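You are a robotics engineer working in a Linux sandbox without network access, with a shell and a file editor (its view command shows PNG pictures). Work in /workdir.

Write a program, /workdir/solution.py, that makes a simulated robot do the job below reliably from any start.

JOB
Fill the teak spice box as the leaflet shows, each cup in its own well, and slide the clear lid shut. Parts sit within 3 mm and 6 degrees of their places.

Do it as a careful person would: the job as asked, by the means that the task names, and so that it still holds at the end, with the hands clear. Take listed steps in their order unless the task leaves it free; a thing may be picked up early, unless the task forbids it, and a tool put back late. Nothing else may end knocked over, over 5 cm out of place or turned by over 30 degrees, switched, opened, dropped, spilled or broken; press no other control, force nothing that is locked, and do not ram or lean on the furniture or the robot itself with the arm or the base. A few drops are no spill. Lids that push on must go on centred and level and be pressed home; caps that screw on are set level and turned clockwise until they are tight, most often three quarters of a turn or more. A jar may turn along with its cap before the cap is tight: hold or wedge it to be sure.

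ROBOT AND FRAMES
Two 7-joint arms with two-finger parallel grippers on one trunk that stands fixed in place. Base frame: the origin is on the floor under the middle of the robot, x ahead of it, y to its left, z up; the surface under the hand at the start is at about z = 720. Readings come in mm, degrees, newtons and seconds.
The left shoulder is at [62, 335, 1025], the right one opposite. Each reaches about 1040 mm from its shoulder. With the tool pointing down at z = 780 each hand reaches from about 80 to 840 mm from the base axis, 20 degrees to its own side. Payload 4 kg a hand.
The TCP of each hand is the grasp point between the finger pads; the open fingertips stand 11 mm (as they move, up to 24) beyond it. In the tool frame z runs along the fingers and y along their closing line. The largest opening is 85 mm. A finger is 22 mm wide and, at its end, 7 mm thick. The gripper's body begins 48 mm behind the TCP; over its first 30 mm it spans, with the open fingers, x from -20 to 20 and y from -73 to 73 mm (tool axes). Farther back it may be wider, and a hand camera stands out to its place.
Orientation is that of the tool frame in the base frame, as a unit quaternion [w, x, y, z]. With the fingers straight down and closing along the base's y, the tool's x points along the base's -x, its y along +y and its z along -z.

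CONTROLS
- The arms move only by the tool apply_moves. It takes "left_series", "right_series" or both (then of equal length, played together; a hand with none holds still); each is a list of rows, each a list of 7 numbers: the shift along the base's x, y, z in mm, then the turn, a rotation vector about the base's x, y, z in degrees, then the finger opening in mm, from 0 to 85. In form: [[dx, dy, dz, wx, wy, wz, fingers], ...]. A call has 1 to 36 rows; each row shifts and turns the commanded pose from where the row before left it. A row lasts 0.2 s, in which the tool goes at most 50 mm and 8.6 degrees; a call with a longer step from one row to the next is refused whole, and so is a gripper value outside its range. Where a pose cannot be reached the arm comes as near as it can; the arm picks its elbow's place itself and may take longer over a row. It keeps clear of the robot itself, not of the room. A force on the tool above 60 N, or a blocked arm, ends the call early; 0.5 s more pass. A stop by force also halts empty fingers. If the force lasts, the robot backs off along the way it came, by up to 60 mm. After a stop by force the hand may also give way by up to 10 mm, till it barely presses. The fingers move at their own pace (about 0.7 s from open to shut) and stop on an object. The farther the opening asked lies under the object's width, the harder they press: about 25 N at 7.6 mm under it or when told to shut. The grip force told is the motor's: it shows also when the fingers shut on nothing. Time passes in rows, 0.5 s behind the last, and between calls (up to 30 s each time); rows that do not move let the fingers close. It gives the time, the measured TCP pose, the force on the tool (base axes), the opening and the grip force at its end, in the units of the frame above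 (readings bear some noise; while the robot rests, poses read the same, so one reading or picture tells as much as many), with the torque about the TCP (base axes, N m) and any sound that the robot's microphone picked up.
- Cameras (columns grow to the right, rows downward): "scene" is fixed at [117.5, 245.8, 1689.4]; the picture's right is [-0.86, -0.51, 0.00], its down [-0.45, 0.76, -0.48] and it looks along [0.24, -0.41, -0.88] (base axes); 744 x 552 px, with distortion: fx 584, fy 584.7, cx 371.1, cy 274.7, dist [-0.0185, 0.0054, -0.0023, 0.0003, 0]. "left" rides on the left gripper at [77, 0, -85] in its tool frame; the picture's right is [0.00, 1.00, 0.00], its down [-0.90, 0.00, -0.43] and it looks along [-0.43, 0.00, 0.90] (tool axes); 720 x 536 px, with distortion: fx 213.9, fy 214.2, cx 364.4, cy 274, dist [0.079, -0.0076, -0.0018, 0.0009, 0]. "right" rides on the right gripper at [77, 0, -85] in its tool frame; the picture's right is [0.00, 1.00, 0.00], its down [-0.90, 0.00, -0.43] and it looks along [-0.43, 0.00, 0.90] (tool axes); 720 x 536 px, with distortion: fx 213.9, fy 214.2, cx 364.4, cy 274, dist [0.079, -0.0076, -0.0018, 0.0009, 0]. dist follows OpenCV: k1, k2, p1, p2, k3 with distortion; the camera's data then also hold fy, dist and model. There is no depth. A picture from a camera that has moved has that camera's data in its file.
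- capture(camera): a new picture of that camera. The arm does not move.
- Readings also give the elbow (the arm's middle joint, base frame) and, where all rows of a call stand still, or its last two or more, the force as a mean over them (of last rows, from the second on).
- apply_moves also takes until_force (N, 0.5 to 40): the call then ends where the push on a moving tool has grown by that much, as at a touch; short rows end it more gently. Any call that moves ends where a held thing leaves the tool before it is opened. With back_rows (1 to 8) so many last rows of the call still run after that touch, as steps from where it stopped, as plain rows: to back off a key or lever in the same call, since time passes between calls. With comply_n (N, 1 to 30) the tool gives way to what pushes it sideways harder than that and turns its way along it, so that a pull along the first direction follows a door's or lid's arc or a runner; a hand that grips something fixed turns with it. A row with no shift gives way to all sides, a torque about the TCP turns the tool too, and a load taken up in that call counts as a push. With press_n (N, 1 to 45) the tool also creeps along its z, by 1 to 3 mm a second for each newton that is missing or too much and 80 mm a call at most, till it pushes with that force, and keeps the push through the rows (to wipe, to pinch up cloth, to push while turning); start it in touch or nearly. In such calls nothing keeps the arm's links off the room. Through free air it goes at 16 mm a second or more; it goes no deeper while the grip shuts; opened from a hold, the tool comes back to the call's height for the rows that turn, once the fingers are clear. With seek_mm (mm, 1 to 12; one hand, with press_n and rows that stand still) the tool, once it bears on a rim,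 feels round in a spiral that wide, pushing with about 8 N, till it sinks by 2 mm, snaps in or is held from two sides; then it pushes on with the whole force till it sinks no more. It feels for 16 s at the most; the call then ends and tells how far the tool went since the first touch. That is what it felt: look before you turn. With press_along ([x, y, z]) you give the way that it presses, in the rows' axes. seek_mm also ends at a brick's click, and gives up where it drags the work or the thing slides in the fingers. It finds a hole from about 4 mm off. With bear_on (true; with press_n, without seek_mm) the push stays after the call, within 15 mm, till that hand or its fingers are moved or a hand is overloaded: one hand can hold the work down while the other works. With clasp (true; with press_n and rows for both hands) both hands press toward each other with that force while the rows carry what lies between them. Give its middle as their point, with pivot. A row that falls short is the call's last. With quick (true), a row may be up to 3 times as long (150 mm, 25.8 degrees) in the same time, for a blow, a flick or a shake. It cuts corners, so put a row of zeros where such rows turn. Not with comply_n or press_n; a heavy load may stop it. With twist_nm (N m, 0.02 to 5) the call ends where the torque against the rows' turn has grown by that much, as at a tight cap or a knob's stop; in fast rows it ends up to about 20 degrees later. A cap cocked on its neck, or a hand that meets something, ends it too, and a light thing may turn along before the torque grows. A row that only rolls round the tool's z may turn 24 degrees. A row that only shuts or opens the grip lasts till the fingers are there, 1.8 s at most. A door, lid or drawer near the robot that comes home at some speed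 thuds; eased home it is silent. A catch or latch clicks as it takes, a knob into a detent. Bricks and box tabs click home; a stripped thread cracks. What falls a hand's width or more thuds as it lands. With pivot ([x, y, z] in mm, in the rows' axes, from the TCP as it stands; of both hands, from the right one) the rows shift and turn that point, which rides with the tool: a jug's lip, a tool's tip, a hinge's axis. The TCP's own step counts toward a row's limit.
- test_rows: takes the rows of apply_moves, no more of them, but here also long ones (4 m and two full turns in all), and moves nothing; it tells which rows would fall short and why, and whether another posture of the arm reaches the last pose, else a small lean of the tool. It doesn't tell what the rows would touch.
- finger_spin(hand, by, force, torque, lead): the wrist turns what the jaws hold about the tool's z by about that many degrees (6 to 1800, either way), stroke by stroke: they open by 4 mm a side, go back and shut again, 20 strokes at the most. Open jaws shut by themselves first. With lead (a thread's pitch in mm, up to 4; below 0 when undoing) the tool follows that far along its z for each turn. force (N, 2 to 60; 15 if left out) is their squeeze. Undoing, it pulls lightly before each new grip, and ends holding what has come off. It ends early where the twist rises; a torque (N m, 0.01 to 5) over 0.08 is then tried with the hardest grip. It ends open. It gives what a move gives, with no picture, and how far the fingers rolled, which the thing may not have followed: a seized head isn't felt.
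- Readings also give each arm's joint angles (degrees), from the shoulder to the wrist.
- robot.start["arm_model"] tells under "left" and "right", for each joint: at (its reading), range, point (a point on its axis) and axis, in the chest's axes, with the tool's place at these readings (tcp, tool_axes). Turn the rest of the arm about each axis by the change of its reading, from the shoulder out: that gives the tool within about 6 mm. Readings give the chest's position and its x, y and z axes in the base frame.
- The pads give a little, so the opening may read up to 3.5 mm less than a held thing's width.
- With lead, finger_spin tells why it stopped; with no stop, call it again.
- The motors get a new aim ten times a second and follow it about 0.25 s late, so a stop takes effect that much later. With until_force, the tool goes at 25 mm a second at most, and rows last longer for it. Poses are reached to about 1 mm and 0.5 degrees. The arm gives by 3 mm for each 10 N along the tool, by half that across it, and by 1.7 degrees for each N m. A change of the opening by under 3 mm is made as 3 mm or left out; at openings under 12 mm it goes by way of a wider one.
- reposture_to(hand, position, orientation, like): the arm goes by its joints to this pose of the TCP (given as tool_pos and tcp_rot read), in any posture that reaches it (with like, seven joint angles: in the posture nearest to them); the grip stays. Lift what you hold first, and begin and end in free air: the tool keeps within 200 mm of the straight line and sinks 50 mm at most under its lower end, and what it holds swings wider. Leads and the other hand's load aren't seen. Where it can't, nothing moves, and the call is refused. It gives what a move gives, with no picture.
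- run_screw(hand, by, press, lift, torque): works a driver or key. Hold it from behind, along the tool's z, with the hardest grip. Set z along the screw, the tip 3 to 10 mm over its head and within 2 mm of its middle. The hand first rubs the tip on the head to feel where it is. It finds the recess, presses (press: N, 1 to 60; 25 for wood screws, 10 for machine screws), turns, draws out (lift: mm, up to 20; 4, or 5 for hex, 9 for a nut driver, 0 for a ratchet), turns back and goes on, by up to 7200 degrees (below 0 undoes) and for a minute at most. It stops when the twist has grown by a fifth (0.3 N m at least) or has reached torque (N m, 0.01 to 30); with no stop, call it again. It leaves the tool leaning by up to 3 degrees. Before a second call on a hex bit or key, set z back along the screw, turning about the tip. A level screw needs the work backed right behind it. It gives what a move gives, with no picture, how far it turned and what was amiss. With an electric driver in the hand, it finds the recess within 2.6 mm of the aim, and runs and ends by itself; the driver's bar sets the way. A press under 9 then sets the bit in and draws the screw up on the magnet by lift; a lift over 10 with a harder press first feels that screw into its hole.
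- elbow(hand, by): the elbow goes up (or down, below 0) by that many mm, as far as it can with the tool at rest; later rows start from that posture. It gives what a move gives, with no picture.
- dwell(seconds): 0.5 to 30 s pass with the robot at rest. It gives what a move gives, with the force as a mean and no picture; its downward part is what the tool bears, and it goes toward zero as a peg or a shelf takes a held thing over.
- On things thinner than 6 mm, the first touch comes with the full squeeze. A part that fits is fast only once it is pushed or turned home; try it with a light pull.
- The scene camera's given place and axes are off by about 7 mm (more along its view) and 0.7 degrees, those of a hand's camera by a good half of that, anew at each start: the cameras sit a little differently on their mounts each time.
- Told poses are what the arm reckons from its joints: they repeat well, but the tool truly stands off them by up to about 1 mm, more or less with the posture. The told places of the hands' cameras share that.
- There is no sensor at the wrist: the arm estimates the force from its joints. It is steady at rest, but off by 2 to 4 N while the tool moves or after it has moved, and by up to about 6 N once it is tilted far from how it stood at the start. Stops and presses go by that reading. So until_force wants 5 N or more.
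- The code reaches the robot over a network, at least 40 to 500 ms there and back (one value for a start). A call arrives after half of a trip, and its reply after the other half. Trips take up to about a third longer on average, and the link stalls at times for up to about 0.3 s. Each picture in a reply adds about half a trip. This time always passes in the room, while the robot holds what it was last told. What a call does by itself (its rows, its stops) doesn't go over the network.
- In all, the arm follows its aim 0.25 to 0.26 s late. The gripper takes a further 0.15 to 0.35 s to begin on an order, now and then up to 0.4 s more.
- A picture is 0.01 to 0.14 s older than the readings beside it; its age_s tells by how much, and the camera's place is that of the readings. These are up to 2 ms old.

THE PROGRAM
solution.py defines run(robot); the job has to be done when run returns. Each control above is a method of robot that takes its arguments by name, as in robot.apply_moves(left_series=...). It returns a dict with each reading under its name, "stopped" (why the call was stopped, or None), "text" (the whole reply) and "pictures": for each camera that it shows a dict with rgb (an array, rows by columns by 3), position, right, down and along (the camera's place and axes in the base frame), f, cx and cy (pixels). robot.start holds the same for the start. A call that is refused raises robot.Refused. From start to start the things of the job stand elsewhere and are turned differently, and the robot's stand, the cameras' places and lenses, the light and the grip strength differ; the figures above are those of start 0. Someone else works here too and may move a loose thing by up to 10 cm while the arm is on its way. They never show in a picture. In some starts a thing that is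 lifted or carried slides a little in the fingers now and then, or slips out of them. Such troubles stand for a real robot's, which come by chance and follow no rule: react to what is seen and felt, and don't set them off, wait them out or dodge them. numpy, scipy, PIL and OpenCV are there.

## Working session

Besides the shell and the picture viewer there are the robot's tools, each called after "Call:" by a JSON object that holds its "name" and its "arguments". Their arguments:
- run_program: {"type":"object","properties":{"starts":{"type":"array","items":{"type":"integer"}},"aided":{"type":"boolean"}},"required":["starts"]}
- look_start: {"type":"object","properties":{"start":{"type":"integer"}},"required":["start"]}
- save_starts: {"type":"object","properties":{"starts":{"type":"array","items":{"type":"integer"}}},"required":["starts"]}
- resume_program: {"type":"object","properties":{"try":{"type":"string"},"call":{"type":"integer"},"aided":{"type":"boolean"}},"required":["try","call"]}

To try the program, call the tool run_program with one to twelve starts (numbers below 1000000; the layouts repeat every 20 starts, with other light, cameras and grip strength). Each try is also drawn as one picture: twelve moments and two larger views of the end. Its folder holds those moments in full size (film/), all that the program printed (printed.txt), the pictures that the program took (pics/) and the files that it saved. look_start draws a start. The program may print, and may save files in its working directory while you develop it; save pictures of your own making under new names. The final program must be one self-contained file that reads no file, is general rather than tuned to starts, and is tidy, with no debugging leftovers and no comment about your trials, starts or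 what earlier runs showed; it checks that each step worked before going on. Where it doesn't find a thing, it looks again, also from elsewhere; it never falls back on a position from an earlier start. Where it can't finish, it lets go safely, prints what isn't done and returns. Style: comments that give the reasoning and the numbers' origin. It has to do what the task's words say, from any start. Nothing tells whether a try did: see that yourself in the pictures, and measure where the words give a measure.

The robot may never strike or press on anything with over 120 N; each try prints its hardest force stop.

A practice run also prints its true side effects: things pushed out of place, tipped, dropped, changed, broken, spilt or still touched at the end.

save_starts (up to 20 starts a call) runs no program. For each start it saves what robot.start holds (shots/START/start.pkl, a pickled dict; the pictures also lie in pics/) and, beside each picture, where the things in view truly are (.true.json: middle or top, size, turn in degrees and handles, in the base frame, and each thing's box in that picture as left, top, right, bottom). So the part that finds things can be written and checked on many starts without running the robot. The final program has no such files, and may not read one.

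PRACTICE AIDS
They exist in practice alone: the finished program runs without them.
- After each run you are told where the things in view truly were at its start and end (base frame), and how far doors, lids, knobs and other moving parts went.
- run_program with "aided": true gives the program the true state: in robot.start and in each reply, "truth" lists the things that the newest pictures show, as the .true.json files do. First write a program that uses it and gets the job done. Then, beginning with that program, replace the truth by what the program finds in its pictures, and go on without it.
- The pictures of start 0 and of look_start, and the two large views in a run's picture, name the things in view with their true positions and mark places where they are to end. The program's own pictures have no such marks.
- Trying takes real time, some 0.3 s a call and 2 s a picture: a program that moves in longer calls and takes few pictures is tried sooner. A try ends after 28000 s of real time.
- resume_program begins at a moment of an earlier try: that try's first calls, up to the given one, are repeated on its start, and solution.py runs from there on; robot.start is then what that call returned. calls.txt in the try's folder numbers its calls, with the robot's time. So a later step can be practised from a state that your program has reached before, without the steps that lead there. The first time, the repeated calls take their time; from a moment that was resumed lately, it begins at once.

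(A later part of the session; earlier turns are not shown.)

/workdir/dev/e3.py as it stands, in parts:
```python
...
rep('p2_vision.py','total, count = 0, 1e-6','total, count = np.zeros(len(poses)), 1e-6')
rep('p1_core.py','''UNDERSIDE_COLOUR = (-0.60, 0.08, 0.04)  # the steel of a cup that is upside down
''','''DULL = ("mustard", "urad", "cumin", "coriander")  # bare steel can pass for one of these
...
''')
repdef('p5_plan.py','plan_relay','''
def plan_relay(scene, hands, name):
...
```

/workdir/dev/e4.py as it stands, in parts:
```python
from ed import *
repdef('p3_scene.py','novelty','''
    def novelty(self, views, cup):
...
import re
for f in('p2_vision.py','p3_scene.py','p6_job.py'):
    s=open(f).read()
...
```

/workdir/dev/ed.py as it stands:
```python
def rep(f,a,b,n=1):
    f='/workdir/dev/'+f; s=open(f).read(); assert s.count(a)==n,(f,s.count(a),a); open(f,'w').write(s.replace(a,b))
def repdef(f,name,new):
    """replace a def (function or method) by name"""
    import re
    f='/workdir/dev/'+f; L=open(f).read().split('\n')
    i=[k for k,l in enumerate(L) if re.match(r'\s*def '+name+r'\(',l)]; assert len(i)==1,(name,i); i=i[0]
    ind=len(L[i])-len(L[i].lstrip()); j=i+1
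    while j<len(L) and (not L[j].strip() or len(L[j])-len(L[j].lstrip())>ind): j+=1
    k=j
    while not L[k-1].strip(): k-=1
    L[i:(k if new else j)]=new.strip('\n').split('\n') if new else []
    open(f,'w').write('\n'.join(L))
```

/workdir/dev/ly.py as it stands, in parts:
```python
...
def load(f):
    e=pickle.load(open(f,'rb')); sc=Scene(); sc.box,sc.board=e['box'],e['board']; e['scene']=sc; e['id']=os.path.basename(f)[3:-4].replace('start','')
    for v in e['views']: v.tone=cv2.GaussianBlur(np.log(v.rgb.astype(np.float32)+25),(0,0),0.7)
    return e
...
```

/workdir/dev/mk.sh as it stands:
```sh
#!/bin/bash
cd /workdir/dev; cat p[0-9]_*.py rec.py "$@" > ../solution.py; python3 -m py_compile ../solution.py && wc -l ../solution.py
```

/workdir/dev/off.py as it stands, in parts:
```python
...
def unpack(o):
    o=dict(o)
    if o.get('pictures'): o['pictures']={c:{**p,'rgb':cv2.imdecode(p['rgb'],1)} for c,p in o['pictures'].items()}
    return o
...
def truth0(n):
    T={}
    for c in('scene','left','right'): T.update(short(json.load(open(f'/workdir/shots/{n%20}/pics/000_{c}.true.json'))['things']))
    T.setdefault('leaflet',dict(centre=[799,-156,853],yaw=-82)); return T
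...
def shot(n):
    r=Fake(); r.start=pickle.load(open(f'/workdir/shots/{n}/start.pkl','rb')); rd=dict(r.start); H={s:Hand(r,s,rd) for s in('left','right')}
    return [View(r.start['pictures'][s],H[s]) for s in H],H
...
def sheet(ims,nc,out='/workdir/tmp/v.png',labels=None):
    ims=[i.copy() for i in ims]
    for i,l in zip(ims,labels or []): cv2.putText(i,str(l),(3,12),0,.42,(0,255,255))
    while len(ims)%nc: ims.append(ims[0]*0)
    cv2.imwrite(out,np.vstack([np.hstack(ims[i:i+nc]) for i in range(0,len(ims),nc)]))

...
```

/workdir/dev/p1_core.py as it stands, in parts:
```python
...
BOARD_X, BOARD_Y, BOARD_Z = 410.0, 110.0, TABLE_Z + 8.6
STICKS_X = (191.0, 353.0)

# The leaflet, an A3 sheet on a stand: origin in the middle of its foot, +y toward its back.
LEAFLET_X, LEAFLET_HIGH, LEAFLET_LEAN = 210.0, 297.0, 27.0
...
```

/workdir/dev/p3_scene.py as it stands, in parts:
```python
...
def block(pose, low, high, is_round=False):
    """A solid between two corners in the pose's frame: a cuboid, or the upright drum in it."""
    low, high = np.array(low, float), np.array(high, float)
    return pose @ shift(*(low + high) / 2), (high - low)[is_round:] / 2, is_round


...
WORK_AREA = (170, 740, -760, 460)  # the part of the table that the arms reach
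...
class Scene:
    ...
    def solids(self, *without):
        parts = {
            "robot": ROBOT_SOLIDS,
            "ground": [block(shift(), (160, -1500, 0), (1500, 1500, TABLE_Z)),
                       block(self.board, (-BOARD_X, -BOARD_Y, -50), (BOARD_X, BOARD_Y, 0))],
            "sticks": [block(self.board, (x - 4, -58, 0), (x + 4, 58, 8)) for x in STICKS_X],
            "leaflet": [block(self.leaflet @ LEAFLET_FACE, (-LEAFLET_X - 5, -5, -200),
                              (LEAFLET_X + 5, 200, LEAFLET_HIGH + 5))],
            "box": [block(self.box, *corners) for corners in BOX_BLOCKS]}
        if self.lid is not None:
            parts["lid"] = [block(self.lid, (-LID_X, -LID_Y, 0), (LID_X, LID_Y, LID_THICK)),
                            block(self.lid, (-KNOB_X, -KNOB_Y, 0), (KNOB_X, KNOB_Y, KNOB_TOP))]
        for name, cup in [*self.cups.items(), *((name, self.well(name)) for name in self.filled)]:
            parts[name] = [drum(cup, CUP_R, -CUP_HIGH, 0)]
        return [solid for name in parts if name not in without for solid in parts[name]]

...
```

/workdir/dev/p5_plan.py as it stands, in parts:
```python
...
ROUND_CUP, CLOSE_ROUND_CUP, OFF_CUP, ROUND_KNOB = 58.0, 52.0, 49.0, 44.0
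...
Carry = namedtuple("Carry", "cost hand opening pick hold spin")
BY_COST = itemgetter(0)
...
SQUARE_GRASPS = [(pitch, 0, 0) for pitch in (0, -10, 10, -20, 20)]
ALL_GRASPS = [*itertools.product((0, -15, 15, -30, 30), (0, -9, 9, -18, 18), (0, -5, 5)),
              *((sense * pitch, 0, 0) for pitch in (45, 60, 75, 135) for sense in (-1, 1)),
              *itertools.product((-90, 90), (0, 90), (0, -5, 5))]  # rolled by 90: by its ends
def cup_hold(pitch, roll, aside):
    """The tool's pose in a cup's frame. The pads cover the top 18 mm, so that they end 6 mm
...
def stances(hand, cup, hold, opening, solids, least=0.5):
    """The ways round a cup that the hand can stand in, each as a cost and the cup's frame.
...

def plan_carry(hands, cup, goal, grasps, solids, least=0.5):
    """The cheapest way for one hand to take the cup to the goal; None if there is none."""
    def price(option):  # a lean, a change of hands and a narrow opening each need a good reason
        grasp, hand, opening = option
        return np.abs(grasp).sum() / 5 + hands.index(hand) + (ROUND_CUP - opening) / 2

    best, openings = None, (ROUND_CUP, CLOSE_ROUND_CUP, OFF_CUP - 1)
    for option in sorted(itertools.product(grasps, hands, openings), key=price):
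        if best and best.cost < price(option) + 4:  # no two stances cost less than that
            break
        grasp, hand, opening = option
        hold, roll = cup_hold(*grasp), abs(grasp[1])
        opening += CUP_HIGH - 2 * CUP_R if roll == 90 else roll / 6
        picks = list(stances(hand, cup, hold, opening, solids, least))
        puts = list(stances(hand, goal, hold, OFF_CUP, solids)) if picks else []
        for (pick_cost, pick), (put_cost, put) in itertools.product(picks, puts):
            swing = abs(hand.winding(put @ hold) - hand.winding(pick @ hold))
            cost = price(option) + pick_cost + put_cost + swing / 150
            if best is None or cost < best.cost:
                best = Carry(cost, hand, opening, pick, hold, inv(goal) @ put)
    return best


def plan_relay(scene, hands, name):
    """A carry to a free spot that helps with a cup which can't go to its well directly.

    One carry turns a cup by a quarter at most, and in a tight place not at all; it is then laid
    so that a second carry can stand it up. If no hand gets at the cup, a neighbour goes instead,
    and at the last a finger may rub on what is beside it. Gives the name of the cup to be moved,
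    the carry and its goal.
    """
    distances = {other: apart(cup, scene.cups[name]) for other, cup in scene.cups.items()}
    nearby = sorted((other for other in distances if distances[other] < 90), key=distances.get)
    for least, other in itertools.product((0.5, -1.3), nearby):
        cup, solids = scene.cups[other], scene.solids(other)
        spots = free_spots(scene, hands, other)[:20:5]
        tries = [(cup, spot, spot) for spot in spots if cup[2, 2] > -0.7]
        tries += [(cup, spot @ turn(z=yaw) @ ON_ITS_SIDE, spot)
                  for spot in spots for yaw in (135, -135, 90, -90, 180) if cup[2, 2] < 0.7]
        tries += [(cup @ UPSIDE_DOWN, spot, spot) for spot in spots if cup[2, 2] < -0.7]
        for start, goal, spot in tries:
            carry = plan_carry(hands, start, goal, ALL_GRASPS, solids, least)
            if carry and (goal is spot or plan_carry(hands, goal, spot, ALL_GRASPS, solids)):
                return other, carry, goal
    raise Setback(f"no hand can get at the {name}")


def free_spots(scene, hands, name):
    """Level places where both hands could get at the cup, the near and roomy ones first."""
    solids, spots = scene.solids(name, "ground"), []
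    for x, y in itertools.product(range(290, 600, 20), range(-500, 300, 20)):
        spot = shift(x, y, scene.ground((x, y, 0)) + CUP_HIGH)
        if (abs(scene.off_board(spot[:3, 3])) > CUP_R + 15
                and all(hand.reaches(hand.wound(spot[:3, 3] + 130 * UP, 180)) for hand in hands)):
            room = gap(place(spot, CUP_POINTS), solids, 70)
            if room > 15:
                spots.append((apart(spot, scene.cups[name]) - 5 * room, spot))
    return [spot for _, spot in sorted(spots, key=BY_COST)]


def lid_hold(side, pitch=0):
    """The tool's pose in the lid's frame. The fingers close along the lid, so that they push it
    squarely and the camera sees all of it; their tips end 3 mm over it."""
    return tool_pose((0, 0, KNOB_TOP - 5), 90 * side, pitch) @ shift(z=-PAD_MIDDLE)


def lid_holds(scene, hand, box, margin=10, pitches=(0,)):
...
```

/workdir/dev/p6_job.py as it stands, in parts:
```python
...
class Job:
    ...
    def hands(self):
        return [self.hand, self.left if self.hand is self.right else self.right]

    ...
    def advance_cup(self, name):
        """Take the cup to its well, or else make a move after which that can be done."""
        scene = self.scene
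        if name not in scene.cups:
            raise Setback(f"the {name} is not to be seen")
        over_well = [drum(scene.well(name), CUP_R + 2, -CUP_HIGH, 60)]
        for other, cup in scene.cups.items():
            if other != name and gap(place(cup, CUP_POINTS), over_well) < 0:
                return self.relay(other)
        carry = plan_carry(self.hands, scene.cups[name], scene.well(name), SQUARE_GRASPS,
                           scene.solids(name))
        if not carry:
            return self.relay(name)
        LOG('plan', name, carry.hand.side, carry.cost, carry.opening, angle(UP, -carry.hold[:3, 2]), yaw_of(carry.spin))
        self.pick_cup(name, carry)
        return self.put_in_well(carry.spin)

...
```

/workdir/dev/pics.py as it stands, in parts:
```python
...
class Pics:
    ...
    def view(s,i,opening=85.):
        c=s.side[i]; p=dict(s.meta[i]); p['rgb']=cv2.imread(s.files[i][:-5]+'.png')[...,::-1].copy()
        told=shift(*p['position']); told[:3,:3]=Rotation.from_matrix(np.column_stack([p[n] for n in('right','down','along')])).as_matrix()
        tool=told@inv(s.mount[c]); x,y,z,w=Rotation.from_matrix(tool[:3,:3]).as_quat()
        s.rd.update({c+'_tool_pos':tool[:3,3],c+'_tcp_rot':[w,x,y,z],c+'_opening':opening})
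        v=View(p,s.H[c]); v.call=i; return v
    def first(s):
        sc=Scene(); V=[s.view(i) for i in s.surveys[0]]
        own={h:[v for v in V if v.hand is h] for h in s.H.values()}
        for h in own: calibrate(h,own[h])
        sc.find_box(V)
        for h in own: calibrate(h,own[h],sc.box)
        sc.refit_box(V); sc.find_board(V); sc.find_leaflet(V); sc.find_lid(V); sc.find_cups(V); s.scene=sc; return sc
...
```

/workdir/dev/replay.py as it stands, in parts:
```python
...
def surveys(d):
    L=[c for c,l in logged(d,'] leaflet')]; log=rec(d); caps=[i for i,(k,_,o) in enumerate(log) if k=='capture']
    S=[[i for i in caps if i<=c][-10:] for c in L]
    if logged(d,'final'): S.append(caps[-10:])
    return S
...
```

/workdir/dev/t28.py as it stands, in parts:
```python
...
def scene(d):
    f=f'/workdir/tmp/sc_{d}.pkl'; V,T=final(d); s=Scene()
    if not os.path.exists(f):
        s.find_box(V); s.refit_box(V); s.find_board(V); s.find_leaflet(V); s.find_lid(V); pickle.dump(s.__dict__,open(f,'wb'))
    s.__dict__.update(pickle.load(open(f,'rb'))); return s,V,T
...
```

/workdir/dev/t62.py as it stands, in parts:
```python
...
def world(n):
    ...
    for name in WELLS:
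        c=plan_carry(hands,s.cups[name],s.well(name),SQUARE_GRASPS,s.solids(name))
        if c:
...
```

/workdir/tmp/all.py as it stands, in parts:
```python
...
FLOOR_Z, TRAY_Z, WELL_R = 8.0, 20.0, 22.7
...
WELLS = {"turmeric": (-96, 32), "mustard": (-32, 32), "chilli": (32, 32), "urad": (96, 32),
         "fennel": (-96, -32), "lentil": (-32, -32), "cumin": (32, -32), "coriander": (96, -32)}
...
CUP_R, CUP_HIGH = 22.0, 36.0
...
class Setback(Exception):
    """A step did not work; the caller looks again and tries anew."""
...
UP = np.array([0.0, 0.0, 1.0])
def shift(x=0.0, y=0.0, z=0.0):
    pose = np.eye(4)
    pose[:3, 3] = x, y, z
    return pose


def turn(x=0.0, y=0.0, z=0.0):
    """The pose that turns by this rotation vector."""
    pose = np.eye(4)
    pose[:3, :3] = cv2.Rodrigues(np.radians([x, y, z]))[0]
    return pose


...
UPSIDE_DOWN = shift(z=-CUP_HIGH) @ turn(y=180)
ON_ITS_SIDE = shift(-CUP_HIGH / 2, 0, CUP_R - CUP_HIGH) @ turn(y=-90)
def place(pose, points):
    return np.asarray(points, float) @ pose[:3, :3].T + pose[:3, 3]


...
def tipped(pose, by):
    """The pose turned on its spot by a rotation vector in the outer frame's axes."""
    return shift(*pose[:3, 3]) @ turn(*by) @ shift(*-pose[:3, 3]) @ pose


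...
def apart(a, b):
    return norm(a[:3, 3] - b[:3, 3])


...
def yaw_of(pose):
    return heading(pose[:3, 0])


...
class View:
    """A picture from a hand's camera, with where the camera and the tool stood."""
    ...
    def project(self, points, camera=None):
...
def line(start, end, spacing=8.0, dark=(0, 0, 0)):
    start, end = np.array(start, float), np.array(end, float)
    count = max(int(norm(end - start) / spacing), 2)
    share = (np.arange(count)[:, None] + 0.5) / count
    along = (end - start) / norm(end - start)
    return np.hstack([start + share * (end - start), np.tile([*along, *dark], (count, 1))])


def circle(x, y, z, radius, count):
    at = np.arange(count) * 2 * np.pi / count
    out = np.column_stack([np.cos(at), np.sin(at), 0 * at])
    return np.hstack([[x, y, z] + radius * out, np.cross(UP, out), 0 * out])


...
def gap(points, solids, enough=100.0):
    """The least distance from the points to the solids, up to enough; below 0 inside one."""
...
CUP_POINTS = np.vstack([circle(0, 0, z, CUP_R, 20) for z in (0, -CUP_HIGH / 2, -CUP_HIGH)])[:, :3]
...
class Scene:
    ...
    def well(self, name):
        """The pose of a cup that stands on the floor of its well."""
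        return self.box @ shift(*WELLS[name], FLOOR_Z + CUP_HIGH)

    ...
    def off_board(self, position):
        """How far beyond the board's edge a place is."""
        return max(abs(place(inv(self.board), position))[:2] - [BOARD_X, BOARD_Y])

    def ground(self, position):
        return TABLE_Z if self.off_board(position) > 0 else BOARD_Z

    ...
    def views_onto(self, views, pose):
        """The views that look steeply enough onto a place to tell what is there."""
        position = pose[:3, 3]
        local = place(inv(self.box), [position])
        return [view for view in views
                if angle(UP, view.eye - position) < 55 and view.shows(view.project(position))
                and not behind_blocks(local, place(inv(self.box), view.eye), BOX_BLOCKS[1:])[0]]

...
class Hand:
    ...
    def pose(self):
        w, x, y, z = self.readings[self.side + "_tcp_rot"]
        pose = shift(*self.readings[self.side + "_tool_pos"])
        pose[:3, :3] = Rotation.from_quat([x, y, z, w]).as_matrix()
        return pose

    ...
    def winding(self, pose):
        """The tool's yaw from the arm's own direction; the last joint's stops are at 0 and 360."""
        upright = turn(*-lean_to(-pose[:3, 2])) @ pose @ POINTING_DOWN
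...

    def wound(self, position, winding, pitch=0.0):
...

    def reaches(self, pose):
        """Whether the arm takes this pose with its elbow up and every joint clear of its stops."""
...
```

```bash
cd /workdir/dev; mkdir -p bak043; cp p[0-9]_*.py bak043/; python3 - <<'EOF'
from ed import rep,repdef
repdef('p5_plan.py','plan_carry','''
def ways_to_take(hands, cup, grasps, solids, least=0.5):
    """The holds that a hand can get on the cup, with their stances; the cheapest come first.
    A lean, a change of hands and a narrow opening each need a good reason, so each has a price."""
    ways, openings = [], (ROUND_CUP, CLOSE_ROUND_CUP, OFF_CUP - 1)
    for grasp, hand, opening in itertools.product(grasps, hands, openings):
        price = np.abs(grasp).sum() / 5 + hands.index(hand) + (ROUND_CUP - opening) / 2
        hold, roll = cup_hold(*grasp), abs(grasp[1])
        opening += CUP_HIGH - 2 * CUP_R if roll == 90 else roll / 6
        picks = list(stances(hand, cup, hold, opening, solids, least))
        if picks:
            ways.append((price, hand, opening, hold, picks))
    return sorted(ways, key=BY_COST)


def plan_carry(ways, goal, solids):
    """The cheapest carry that starts in one of these ways and ends at the goal, or else None."""
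    best = None
    for price, hand, opening, hold, picks in ways:
        if best and best.cost < price + 4:  # no two stances cost less than that
            break
        puts = stances(hand, goal, hold, OFF_CUP, solids)
        for (pick_cost, pick), (put_cost, put) in itertools.product(picks, puts):
            swing = abs(hand.winding(put @ hold) - hand.winding(pick @ hold))
            cost = price + pick_cost + put_cost + swing / 150
            if best is None or cost < best.cost:
                best = Carry(cost, hand, opening, pick, hold, inv(goal) @ put)
    return best


def toward_upright(hands, cup, spots, solids, least=0.5, detour=True):
    """The first of some carries that end with the cup upright on a spot, and its goal, or None.

    One carry turns a cup by a quarter at most, and in a tight place not at all. It then takes
    a detour, in much the same posture, to a spot where there is room to turn it.
    """
    def ways(frame):
        return ways_to_take(hands, frame, ALL_GRASPS, solids, least)

    lying = [(spot @ turn(z=yaw) @ ON_ITS_SIDE, spot)
             for spot in spots for yaw in (135, -135, 90, -90, 180, 45, -45)]
    if cup[2, 2] > -0.7:
        stages = [(shift(), zip(spots, spots)), (shift(), lying if cup[2, 2] < 0.7 else [])]
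    else:  # to stay upside down, it is held by its foot as a standing one is by its rim
        stages = [(shift(), lying), (UPSIDE_DOWN, zip(spots, spots))]
    for flip, goals in stages[:1 + detour]:
        taken = ways(cup @ flip)
        for goal, spot in goals:
            carry, after = plan_carry(taken, goal, solids), goal @ flip
            if carry and (after[2, 2] > 0.7
                          or toward_upright(hands, after, [spot], solids, detour=False)):
                return carry, goal
    return None
''')
repdef('p5_plan.py','plan_relay','''
def plan_relay(scene, hands, name):
    """A carry to a free spot that helps with a cup which can't go to its well directly.

    If no hand gets at the cup, a neighbour goes instead, and at the last a finger may rub on
    what is beside it. Gives the name of the cup to be moved, the carry and its goal.
    """
    distances = {other: apart(cup, scene.cups[name]) for other, cup in scene.cups.items()}
    nearby = sorted((other for other in distances if distances[other] < 90), key=distances.get)
    for least, other in itertools.product((0.5, -1.3), nearby):
        found = toward_upright(hands, scene.cups[other], free_spots(scene, hands, other),
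                               scene.solids(other), least)
        if found:
            return other, *found
    raise Setback(f"no hand can get at the {name}")
''')
repdef('p5_plan.py','free_spots','''
def free_spots(scene, hands, name):
    """Level places, well apart, where both hands could get at the cup; the near and roomy first.
    For a cup that stands already, only a place elsewhere is of any use."""
    cup, solids, options = scene.cups[name], scene.solids(name, "ground"), []
    for x, y in itertools.product(range(290, 640, 20), range(-500, 300, 20)):
        spot = shift(x, y, scene.ground((x, y, 0)) + CUP_HIGH)
        if (abs(scene.off_board(spot[:3, 3])) > CUP_R + 15
                and (apart(spot, cup) > 60 or cup[2, 2] < 0.7)
                and all(hand.reaches(hand.wound(spot[:3, 3] + 130 * UP, 180)) for hand in hands)):
            room = gap(place(spot, CUP_POINTS), solids, 70)
            if room > 15:
                options.append((apart(spot, cup) - 5 * room, spot))
    spots = []
    for _, spot in sorted(options, key=BY_COST):
        if all(apart(spot, other) > 55 for other in spots):
            spots.append(spot)
    return spots[:10]
''')
rep('p6_job.py','''        carry = plan_carry(self.hands, scene.cups[name], scene.well(name), SQUARE_GRASPS,
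                           scene.solids(name))
''','''        solids = scene.solids(name)
        ways = ways_to_take(self.hands, scene.cups[name], SQUARE_GRASPS, solids)
        carry = plan_carry(ways, scene.well(name), solids)
''')
EOF
cat > t67.py <<'EOF'
from t62 import *
a,b=int(sys.argv[2]),int(sys.argv[3])
for k in ([int(x) for x in sys.argv[4:]] or range(a,b)):
    rng=np.random.default_rng(k)
    n=k%20; s,H=world(n); hands=[H['right'],H['left']]
    names=list(WELLS); i=min(rng.integers(8),rng.integers(8))
    for nm in names[:i]: s.filled.append(nm); del s.cups[nm]
    nm=names[i]; kind=['lying','ud','lying box','ud box'][(k//20+k)%4]
    while True:
        x,y,yaw=rng.uniform(230,620),rng.uniform(-350,280),rng.uniform(0,360)
        z=s.ground((x,y,0))
        if 'box' in kind: x,y,z=place(s.box,(rng.uniform(-110,110),rng.uniform(-45,45),TRAY_Z+.3))
        cup=shift(x,y,z+CUP_HIGH)@turn(z=yaw)@(ON_ITS_SIDE if 'lying' in kind else UPSIDE_DOWN)
        if gap(place(cup,CUP_POINTS),s.solids(nm,'ground'))>0.1 and ('box' in kind or abs(s.off_board((x,y,0)))>22): break
    s.cups[nm]=cup; t0=time.time(); o=[]
    for j in range(6):
        try: w,ca,g=plan_relay(s,hands,nm)
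        except Setback as e: o.append('FAIL'); break
        new=tipped(shift(*rng.normal(0,3,2))@g@ca.spin@inv(ca.pick)@s.cups[w],(0,0,rng.normal(0,4)))
        o.append(f'{w[:3] if w!=nm else ""}{ca.hand.side[0]}{ca.cost:.0f}{"DLU"[int(round(new[2,2]))+1]}({g[0,3]:.0f},{g[1,3]:.0f})')
        s.cups[w]=new
        if s.cups[nm][2,2]>.7: break
    else: o.append('LOOP')
    print(k,kind,i,round(x),round(y),round(yaw),*o,round(time.time()-t0),'s',flush=True)
EOF
export OMP_NUM_THREADS=1 OPENBLAS_NUM_THREADS=1; timeout 570 python3 t67.py . 0 20 > ../tmp/a.txt & timeout 570 python3 t67.py . 20 40 > ../tmp/b.txt; wait; cat ../tmp/a.txt ../tmp/b.txt
```

```text
0 lying 5 547 225 218 l15U(470,220) 1 s
1 ud 3 601 -259 342 r33L(603,-73) r20U(590,-60) 4 s
2 lying box 2 496 -190 33 l15U(610,20) 2 s
3 ud box 0 437 -71 210 r34L(290,-282) r31U(290,-280) 11 s
4 lying 5 429 265 29 l22L(423,247) l14U(410,240) 6 s
5 ud 5 251 -108 147 l33L(290,-42) r15U(290,-40) 8 s
6 lying box 3 376 -169 322 r21U(570,-120) 2 s
7 ud box 5 418 -109 287 l34L(590,-58) r13U(590,-60) 6 s
8 lying 2 615 -149 284 r14U(610,60) 1 s
9 ud 3 419 -309 2 r33L(610,-62) l14U(610,-60) 10 s
10 lying box 6 427 -270 50 r27L(290,-202) r13U(290,-200) 21 s
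11 ud box 1 499 -143 341 l33L(477,27) l18U(490,40) 7 s
12 lying 2 275 215 309 l25L(303,293) l33U(290,280) 7 s
13 ud 6 260 246 221 l54L(303,193) l14U(290,200) 6 s
14 lying box 1 426 -179 310 r14U(590,-100) 2 s
15 ud box 5 441 -109 16 l35L(523,33) l13U(510,20) 4 s
16 lying 4 563 -322 289 r18L(643,-73) r17U(630,-60) 6 s
17 ud 5 293 1 133 l57L(303,33) l13U(290,20) 4 s
18 lying box 3 367 -97 30 r28L(363,-273) r13U(370,-280) 6 s
19 ud box 3 448 -249 112 r10D(590,-80) l34L(590,-98) r12U(590,-80) 16 s
20 ud 2 615 87 162 l33L(623,93) l16U(610,80) 3 s
21 lying box 2 361 -196 345 l36U(290,-60) 1 s
22 ud box 2 485 -181 19 r40L(310,-222) r14U(310,-220) 4 s
23 lying 0 485 188 73 l17U(590,80) 2 s
24 ud 2 450 9 315 r31L(483,47) r11U(470,60) 4 s
25 lying box 1 438 -71 100 l17U(630,0) 2 s
26 ud box 3 392 -269 257 r40L(583,-133) r23U(570,-120) 4 s
27 lying 0 593 147 4 l23U(590,100) 2 s
28 ud 5 575 132 12 l33L(623,93) l16U(610,80) 3 s
29 lying box 0 408 -55 95 r41L(290,-122) r15U(290,-140) 11 s
30 ud box 0 485 -244 213 l33L(610,-98) r11U(610,-80) 4 s
31 lying 4 256 74 170 r17U(290,0) 2 s
32 ud 1 453 -112 116 r37L(403,-93) r31U(390,-80) 5 s
33 lying box 3 414 -170 92 r17U(510,0) 2 s
34 ud box 0 446 -143 234 l33L(590,-118) r10U(590,-100) 4 s
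35 lying 0 268 -349 163 r16U(610,-80) 2 s
36 ud 1 307 -45 97 l54L(370,82) l32U(370,100) 8 s
37 lying box 1 512 -124 253 r22U(390,0) 2 s
38 ud box 1 376 -50 228 r7D(350,-260) r53L(350,-278) r31U(350,-280) 17 s
39 lying 4 456 149 54 l14U(430,160) 2 s
```

```bash
cd /workdir/dev; cat > t68.py <<'EOF'
from off import *
ims=[]
for n in (0,4,8,6,19,1):
    p=pickle.load(open(f'/workdir/shots/{n}/start.pkl','rb'))['pictures']
    V,H=shot(n); v=View(p['scene'],H['left']); vl=V[0]
    ys=np.arange(800,-200,-2.5); xs=np.arange(1000,0,-2.5)
    G=np.stack([*np.meshgrid(ys,xs)[::-1],np.full((len(xs),len(ys)),720.)],-1)
    for w in (v,vl):
        im=cv2.remap(w.rgb[...,::-1].copy(),w.project(G).astype(np.float32),None,cv2.INTER_LINEAR)
        for y in range(300,800,100): c=int((800-y)/2.5); cv2.line(im,(c,380),(c,400),(0,255,0)); cv2.line(im,(c,190),(c,200),(0,255,0)); cv2.putText(im,str(y),(c-14,375),0,.4,(0,255,0))
        ims.append(im)
sheet(ims,4,labels=[f'{n} {c}' for n in (0,4,8,6,19,1) for c in('scene','left')])
EOF
python3 t68.py
```

```text
(no output)
```

View /workdir/tmp/v.png

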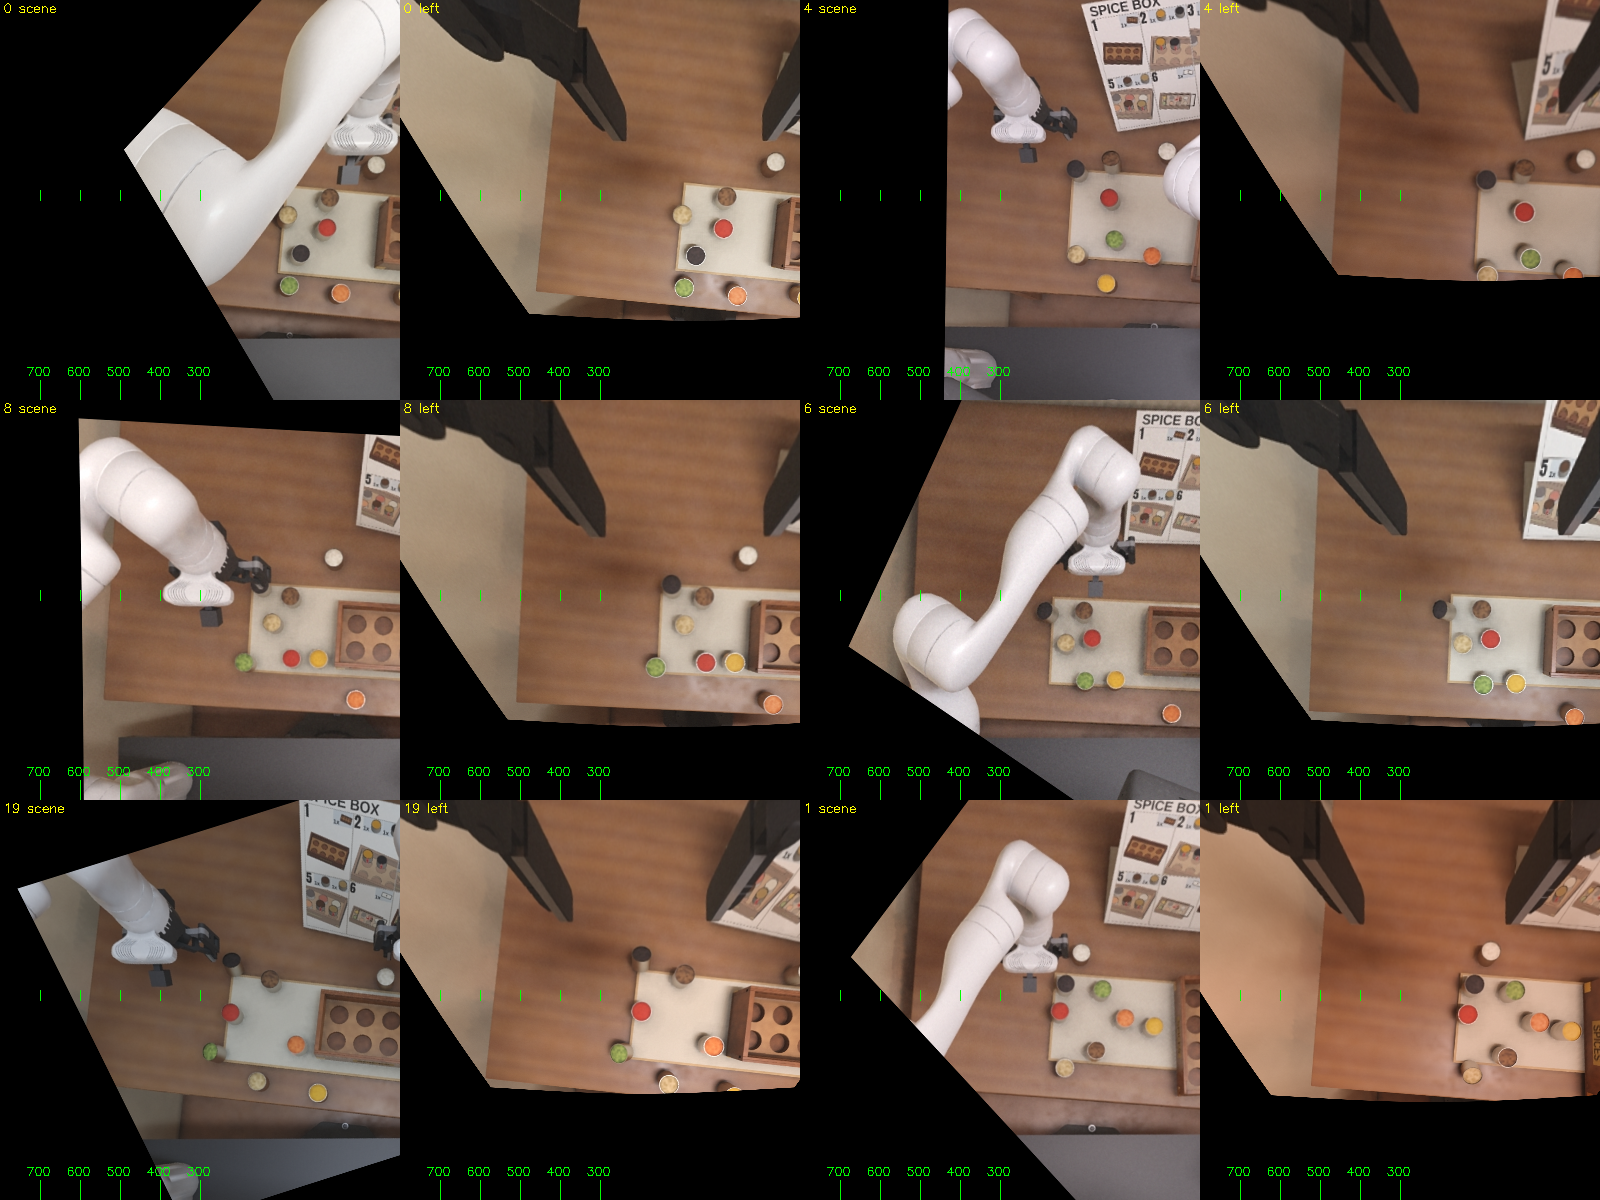

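```bash
cd /workdir/dev; cat > t69.py <<'EOF'
from off import *
ims=[]
for n in range(20):
    p=pickle.load(open(f'/workdir/shots/{n}/start.pkl','rb'))['pictures']; T=truth0(n)
    B=shift(*T['board']['centre'][:2],720)@turn(z=T['board']['yaw'])
    V,H=shot(n); v=View(p['scene'],H['left'])
    xs=np.arange(-850,400,3.); ys=np.arange(150,-330,-3.)
    G=place(B,np.stack([*np.meshgrid(xs,ys),np.zeros((len(ys),len(xs)))],-1))
    a,b=(cv2.remap(w.rgb[...,::-1].copy(),w.project(G).astype(np.float32),None,cv2.INTER_LINEAR) for w in (V[0],v))
    im=np.hstack([a[:,:110],b[:,110:]])
    for x in range(0,417,40): cv2.line(im,(x,int(350/3)),(x+10,int(350/3)),(0,255,0))
    for y in range(0,120,30): cv2.line(im,(int(95/3),y),(int(95/3),y+10),(0,255,0))
    for y in range(-400,300,40):
        q=place(inv(B),(290,y,720)); cv2.circle(im,(int((q[0]+850)/3),int((150-q[1])/3)),1,(255,255,0),-1)
    ims.append(im)
sheet(ims,4,labels=list(range(20)))
EOF
python3 t69.py
```

```text
(no output)
```

View /workdir/tmp/v.png

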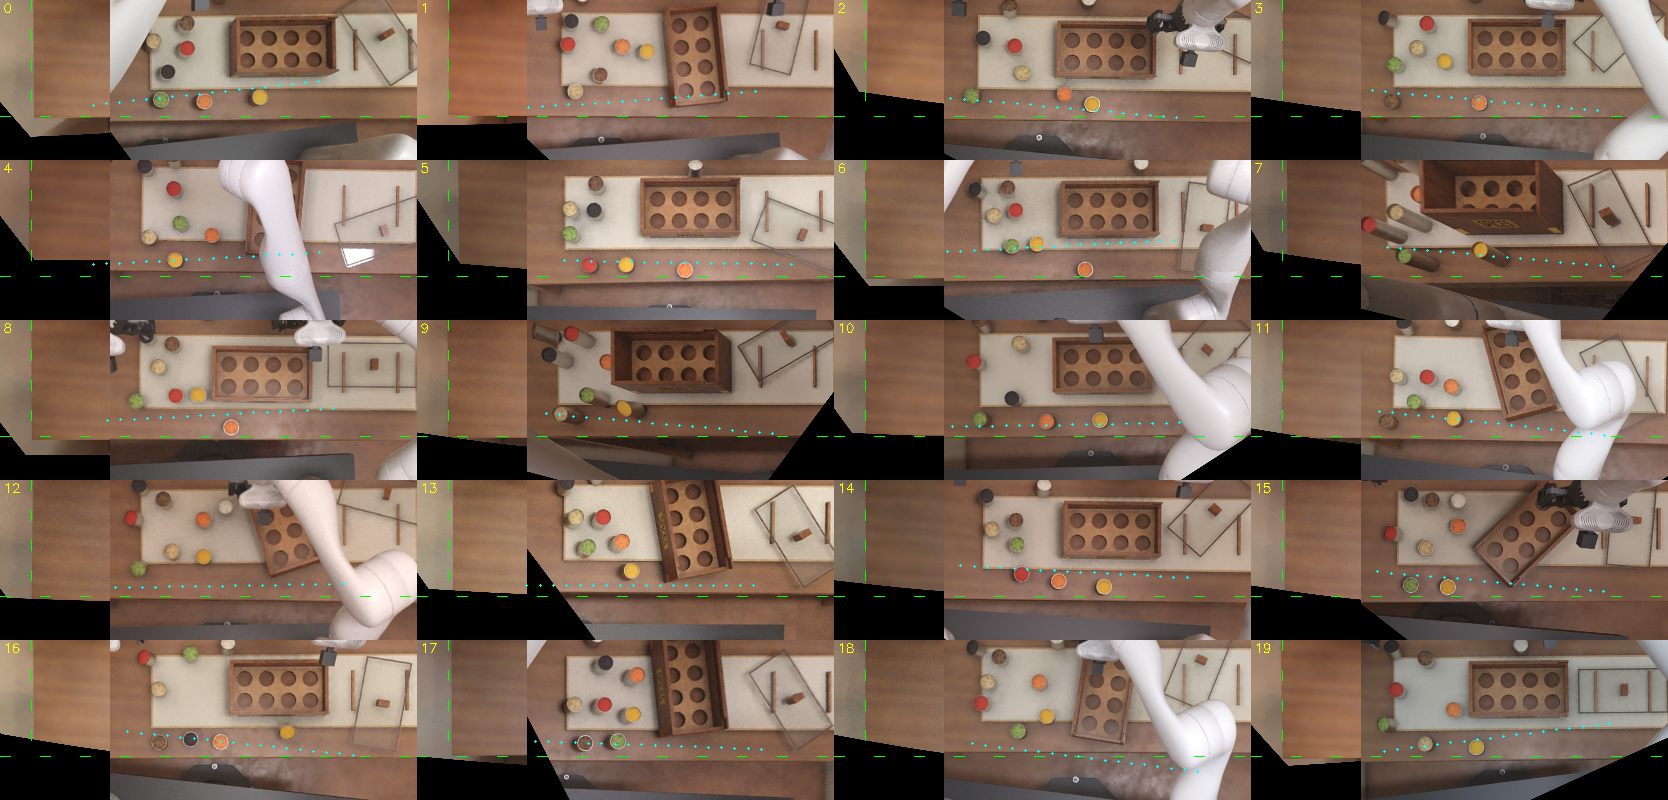

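```bash
cd /workdir/dev; python3 - <<'EOF'
from ed import rep,repdef
rep('p1_core.py','''STICKS_X = (191.0, 353.0)
''','''STICKS_X = (191.0, 353.0)
TABLE_END = -750.0  # in the board's x; a wall stands right behind it
''')
rep('p3_scene.py','''            "sticks": [block(''','''            "wall": [block(self.board, (TABLE_END - 300, -900, -50), (TABLE_END, 900, 900))],
            "sticks": [block(''')
repdef('p5_plan.py','free_spots','''
def free_spots(scene, hands, name):
    """Level places, well apart, from which a hand can reach the cup's well; near and roomy first.

    None is in front of the board, where the table ends after 90 mm and a cup could roll off.
    For a cup that stands already, only a place elsewhere is of any use.
    """
    def in_reach(hand, pose):
        return hand.reaches(hand.wound(pose[:3, 3] + 130 * UP, 180))

    cup, solids, options = scene.cups[name], scene.solids(name, "ground"), []
    hands = [hand for hand in hands if in_reach(hand, scene.well(name))]
    for x, y in itertools.product(range(-590, 400, 20), range(-70, 240, 20)):
        foot = place(scene.board, (x, y, 0))
        spot = shift(*foot[:2], scene.ground(foot) + CUP_HIGH)
        if (abs(scene.off_board(foot)) > CUP_R + 15 and (apart(spot, cup) > 60 or cup[2, 2] < 0.7)
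                and spot[1, 3] < WORK_AREA[3] - 120 and spot[0, 3] < WORK_AREA[1] - 80
                and any(in_reach(hand, spot) for hand in hands)):
            room = gap(place(spot, CUP_POINTS), solids, 70)
            if room > 15:
                options.append((apart(spot, cup) - 5 * room, spot))
    spots = []
    for _, spot in sorted(options, key=BY_COST):
        if all(apart(spot, other) > 55 for other in spots):
            spots.append(spot)
    return spots[:10]
''')
rep('t67.py','''    else: o.append('LOOP')
''','''    else: o.append('LOOP')
    if s.cups[nm][2,2]>.7 and not plan_carry(ways_to_take(hands,s.cups[nm],SQUARE_GRASPS,s.solids(nm)),s.well(nm),s.solids(nm)): o.append('NOWELL')
''')
rep('t62.py',"c=plan_carry(hands,s.cups[name],s.well(name),SQUARE_GRASPS,s.solids(name))","c=plan_carry(ways_to_take(hands,s.cups[name],SQUARE_GRASPS,s.solids(name)),s.well(name),s.solids(name))")
EOF
export OMP_NUM_THREADS=1 OPENBLAS_NUM_THREADS=1; cp ../tmp/c.txt ../tmp/c_old.txt; (python3 t62.py . > ../tmp/c.txt; timeout 500 python3 t67.py . 0 40 > ../tmp/a.txt) & timeout 570 python3 t67.py . 40 90 > ../tmp/b.txt; wait; diff <(cut -d' ' -f3- ../tmp/c_old.txt| sed 's/ [0-9]*$//') <(cut -d' ' -f3- ../tmp/c.txt | sed 's/ [0-9]*$//'); awk '{printf "%s:%s(%ss) ",$1,$2,$NF}' ../tmp/c.txt; echo; cat ../tmp/a.txt ../tmp/b.txt | wc -l;  cat ../tmp/a.txt ../tmp/b.txt | grep -E 'FAIL|LOOP|NOWELL|D\(| [0-9][0-9]+ s'; head -20 ../tmp/a.txt
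```

```text
0:10(7s) 1:10(7s) 2:10(6s) 3:10(7s) 4:10(7s) 5:10(6s) 6:10(6s) 7:10(7s) 8:10(7s) 9:10(6s) 10:10(6s) 11:10(7s) 12:10(7s) 13:10(7s) 14:10(7s) 15:10(7s) 16:10(6s) 17:10(7s) 18:10(6s) 19:10(6s) 
90
18 lying box 3 367 -97 30 l30L(423,62) l16U(410,49) 11 s
19 ud box 3 448 -249 112 r10D(560,-256) r53L(560,-274) r10U(560,-256) 19 s
38 ud box 1 376 -50 228 r7D(410,49) r53L(428,49) l18U(410,49) 22 s
45 ud box 4 407 9 227 l23D(394,144) l54L(394,126) l32U(394,144) 37 s
48 lying box 1 433 -239 250 r41L(578,-246) r17L(577,-266) r17L(577,-266) r22U(563,-273) 17 s
49 ud box 0 417 -171 225 r3D(610,-145) r32L(610,-163) r14U(611,-165) 19 s
52 lying box 4 569 -234 28 FAIL 6 s
54 lying 1 264 -63 240 r19L(353,56) l18U(360,44) 12 s
62 ud 3 522 142 104 l4D(455,164) l53L(467,177) l14U(455,164) 19 s
64 ud box 4 335 -239 115 r4D(464,-110) r31L(477,-123) r12U(484,-111) 20 s
67 lying box 3 419 -207 32 l27L(599,-93) l34U(584,-86) 10 s
78 ud 3 591 -278 156 l35L(651,40) r20U(651,58) 13 s
0 lying 5 547 225 218 l18U(562,231) 2 s
1 ud 3 601 -259 342 r52L(602,-354) r19L(602,-379) r17U(589,-367) 9 s
2 lying box 2 496 -190 33 l15U(627,-202) 2 s
3 ud box 0 437 -71 210 r53L(632,-142) r15U(621,-149) 4 s
4 lying 5 429 265 29 l22L(436,240) l16U(422,233) 8 s
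5 ud 5 251 -108 147 l34L(387,156) l14U(374,164) 6 s
6 lying box 3 376 -169 322 r21U(562,-174) 3 s
7 ud box 5 418 -109 287 l34L(584,-104) r12U(586,-106) 5 s
8 lying 2 615 -149 284 r14U(588,-174) 2 s
9 ud 3 419 -309 2 r52L(634,-297) r22U(622,-284) 4 s
10 lying box 6 427 -270 50 r26L(612,-381) r17U(599,-369) 7 s
11 ud box 1 499 -143 341 r35L(623,-282) r12U(623,-264) 5 s
12 lying 2 275 215 309 l25L(407,273) l14U(414,286) 7 s
13 ud 6 260 246 221 l54L(400,262) l14U(407,269) 5 s
14 lying box 1 426 -179 310 r14U(591,-164) 3 s
15 ud box 5 441 -109 16 l35L(522,31) l13U(509,18) 6 s
16 lying 4 563 -322 289 r18L(641,-317) r22U(628,-304) 7 s
17 ud 5 293 1 133 l36L(395,50) l13U(382,57) 6 s
18 lying box 3 367 -97 30 l30L(423,62) l16U(410,49) 11 s
19 ud box 3 448 -249 112 r10D(560,-256) r53L(560,-274) r10U(560,-256) 19 s
```

```bash
cd /workdir/dev; cat > t70.py <<'EOF'
from pics import *
import off, io
off._LOGF=io.StringIO()
P=Pics('039_start245'); sc=P.first()
S=[[P.view(i) for i in P.surveys[k]] for k in (0,1,2)]
print('     ',*['%4d'%y for y in range(340,-700,-50)])
for x in range(660,300,-40):
    print(x,' ',*['%4d'%min(len(sc.views_onto(V,shift(x,y,757))) for V in S) for y in range(340,-700,-50)])
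print(sc.leaflet[:3,3],yaw_of(sc.leaflet),truth0(5)['leaflet']['centre'])
EOF
python3 t70.py; sed 's/and not plan_carry(ways.*NOWELL.)/: pass/' t67.py > t67o.py; python3 t67o.py bak039 0 0 52; cat x_sab.py
```

```text
       340  290  240  190  140   90   40  -10  -60 -110 -160 -210 -260 -310 -360 -410 -460 -510 -560 -610 -660
660      2    2    3    3    4    4    5    6    4    5    4    4    2    2    2    3    3    3    2    2    2
620      2    2    2    3    4    5    5    4    4    5    4    4    3    3    3    3    3    2    2    2    2
580      2    2    2    5    5    5    5    6    5    5    5    4    4    4    3    4    3    3    3    2    2
540      2    3    2    5    5    5    4    5    4    5    5    3    4    4    4    4    4    4    3    2    2
500      2    3    3    5    5    6    3    6    6    6    6    4    5    4    4    5    4    4    3    2    2
460      2    3    3    5    6    6    3    6    7    7    6    5    5    5    5    5    4    4    3    3    2
420      2    3    4    5    5    5    2    5    6    6    7    5    4    5    5    5    3    4    3    3    2
380      2    3    4    5    5    4    2    3    0    0    0    0    4    5    5    5    4    4    3    3    2
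340      2    2    3    4    4    5    4    4    6    6    5    4    4    4    5    4    4    3    3    3    1
[ 687.83 -254.06  720.  ] -96.40424034754767 [781.0, -264.0, 853.0]
52 lying box 4 569 -234 28 FAIL 72 s

# dev only: let one or two cups fall over the box's wall, to practise the rescue
_put = Job.put_in_well
_S = {}
def _sab(job, spin):
    sc = job.scene
    if not _S:
        _S['rng'] = np.random.default_rng(int(abs(sc.box[0, 3]) * 1000))
        _S['todo'] = list(_S['rng'].choice(list(WELLS), 2, replace=False))
    rng, name = _S['rng'], job.load
    if name in _S['todo']:
        _S['todo'].remove(name)
        x, y = WELLS[name]
        side = np.sign((inv(sc.box) @ job.hand.aim)[1, 3])
        goal = sc.box @ shift(x + rng.uniform(-30, 30), side * rng.uniform(45, 95), BOX_TOP + 36 + 14) @ spin @ job.hold
        job.travel(goal)
        job.let_go(70)
        raise Setback("TEST drop " + name)
    _put(job, spin)
Job.put_in_well = _sab
Job.advance_lid = lambda job: True
```

```bash
cd /workdir/dev; sed -i 's/side \* rng.uniform(45, 95)/side * rng.uniform(42, 72)/' x_sab.py; ./mk.sh x_sab.py
```

```text
1962 ../solution.py
```

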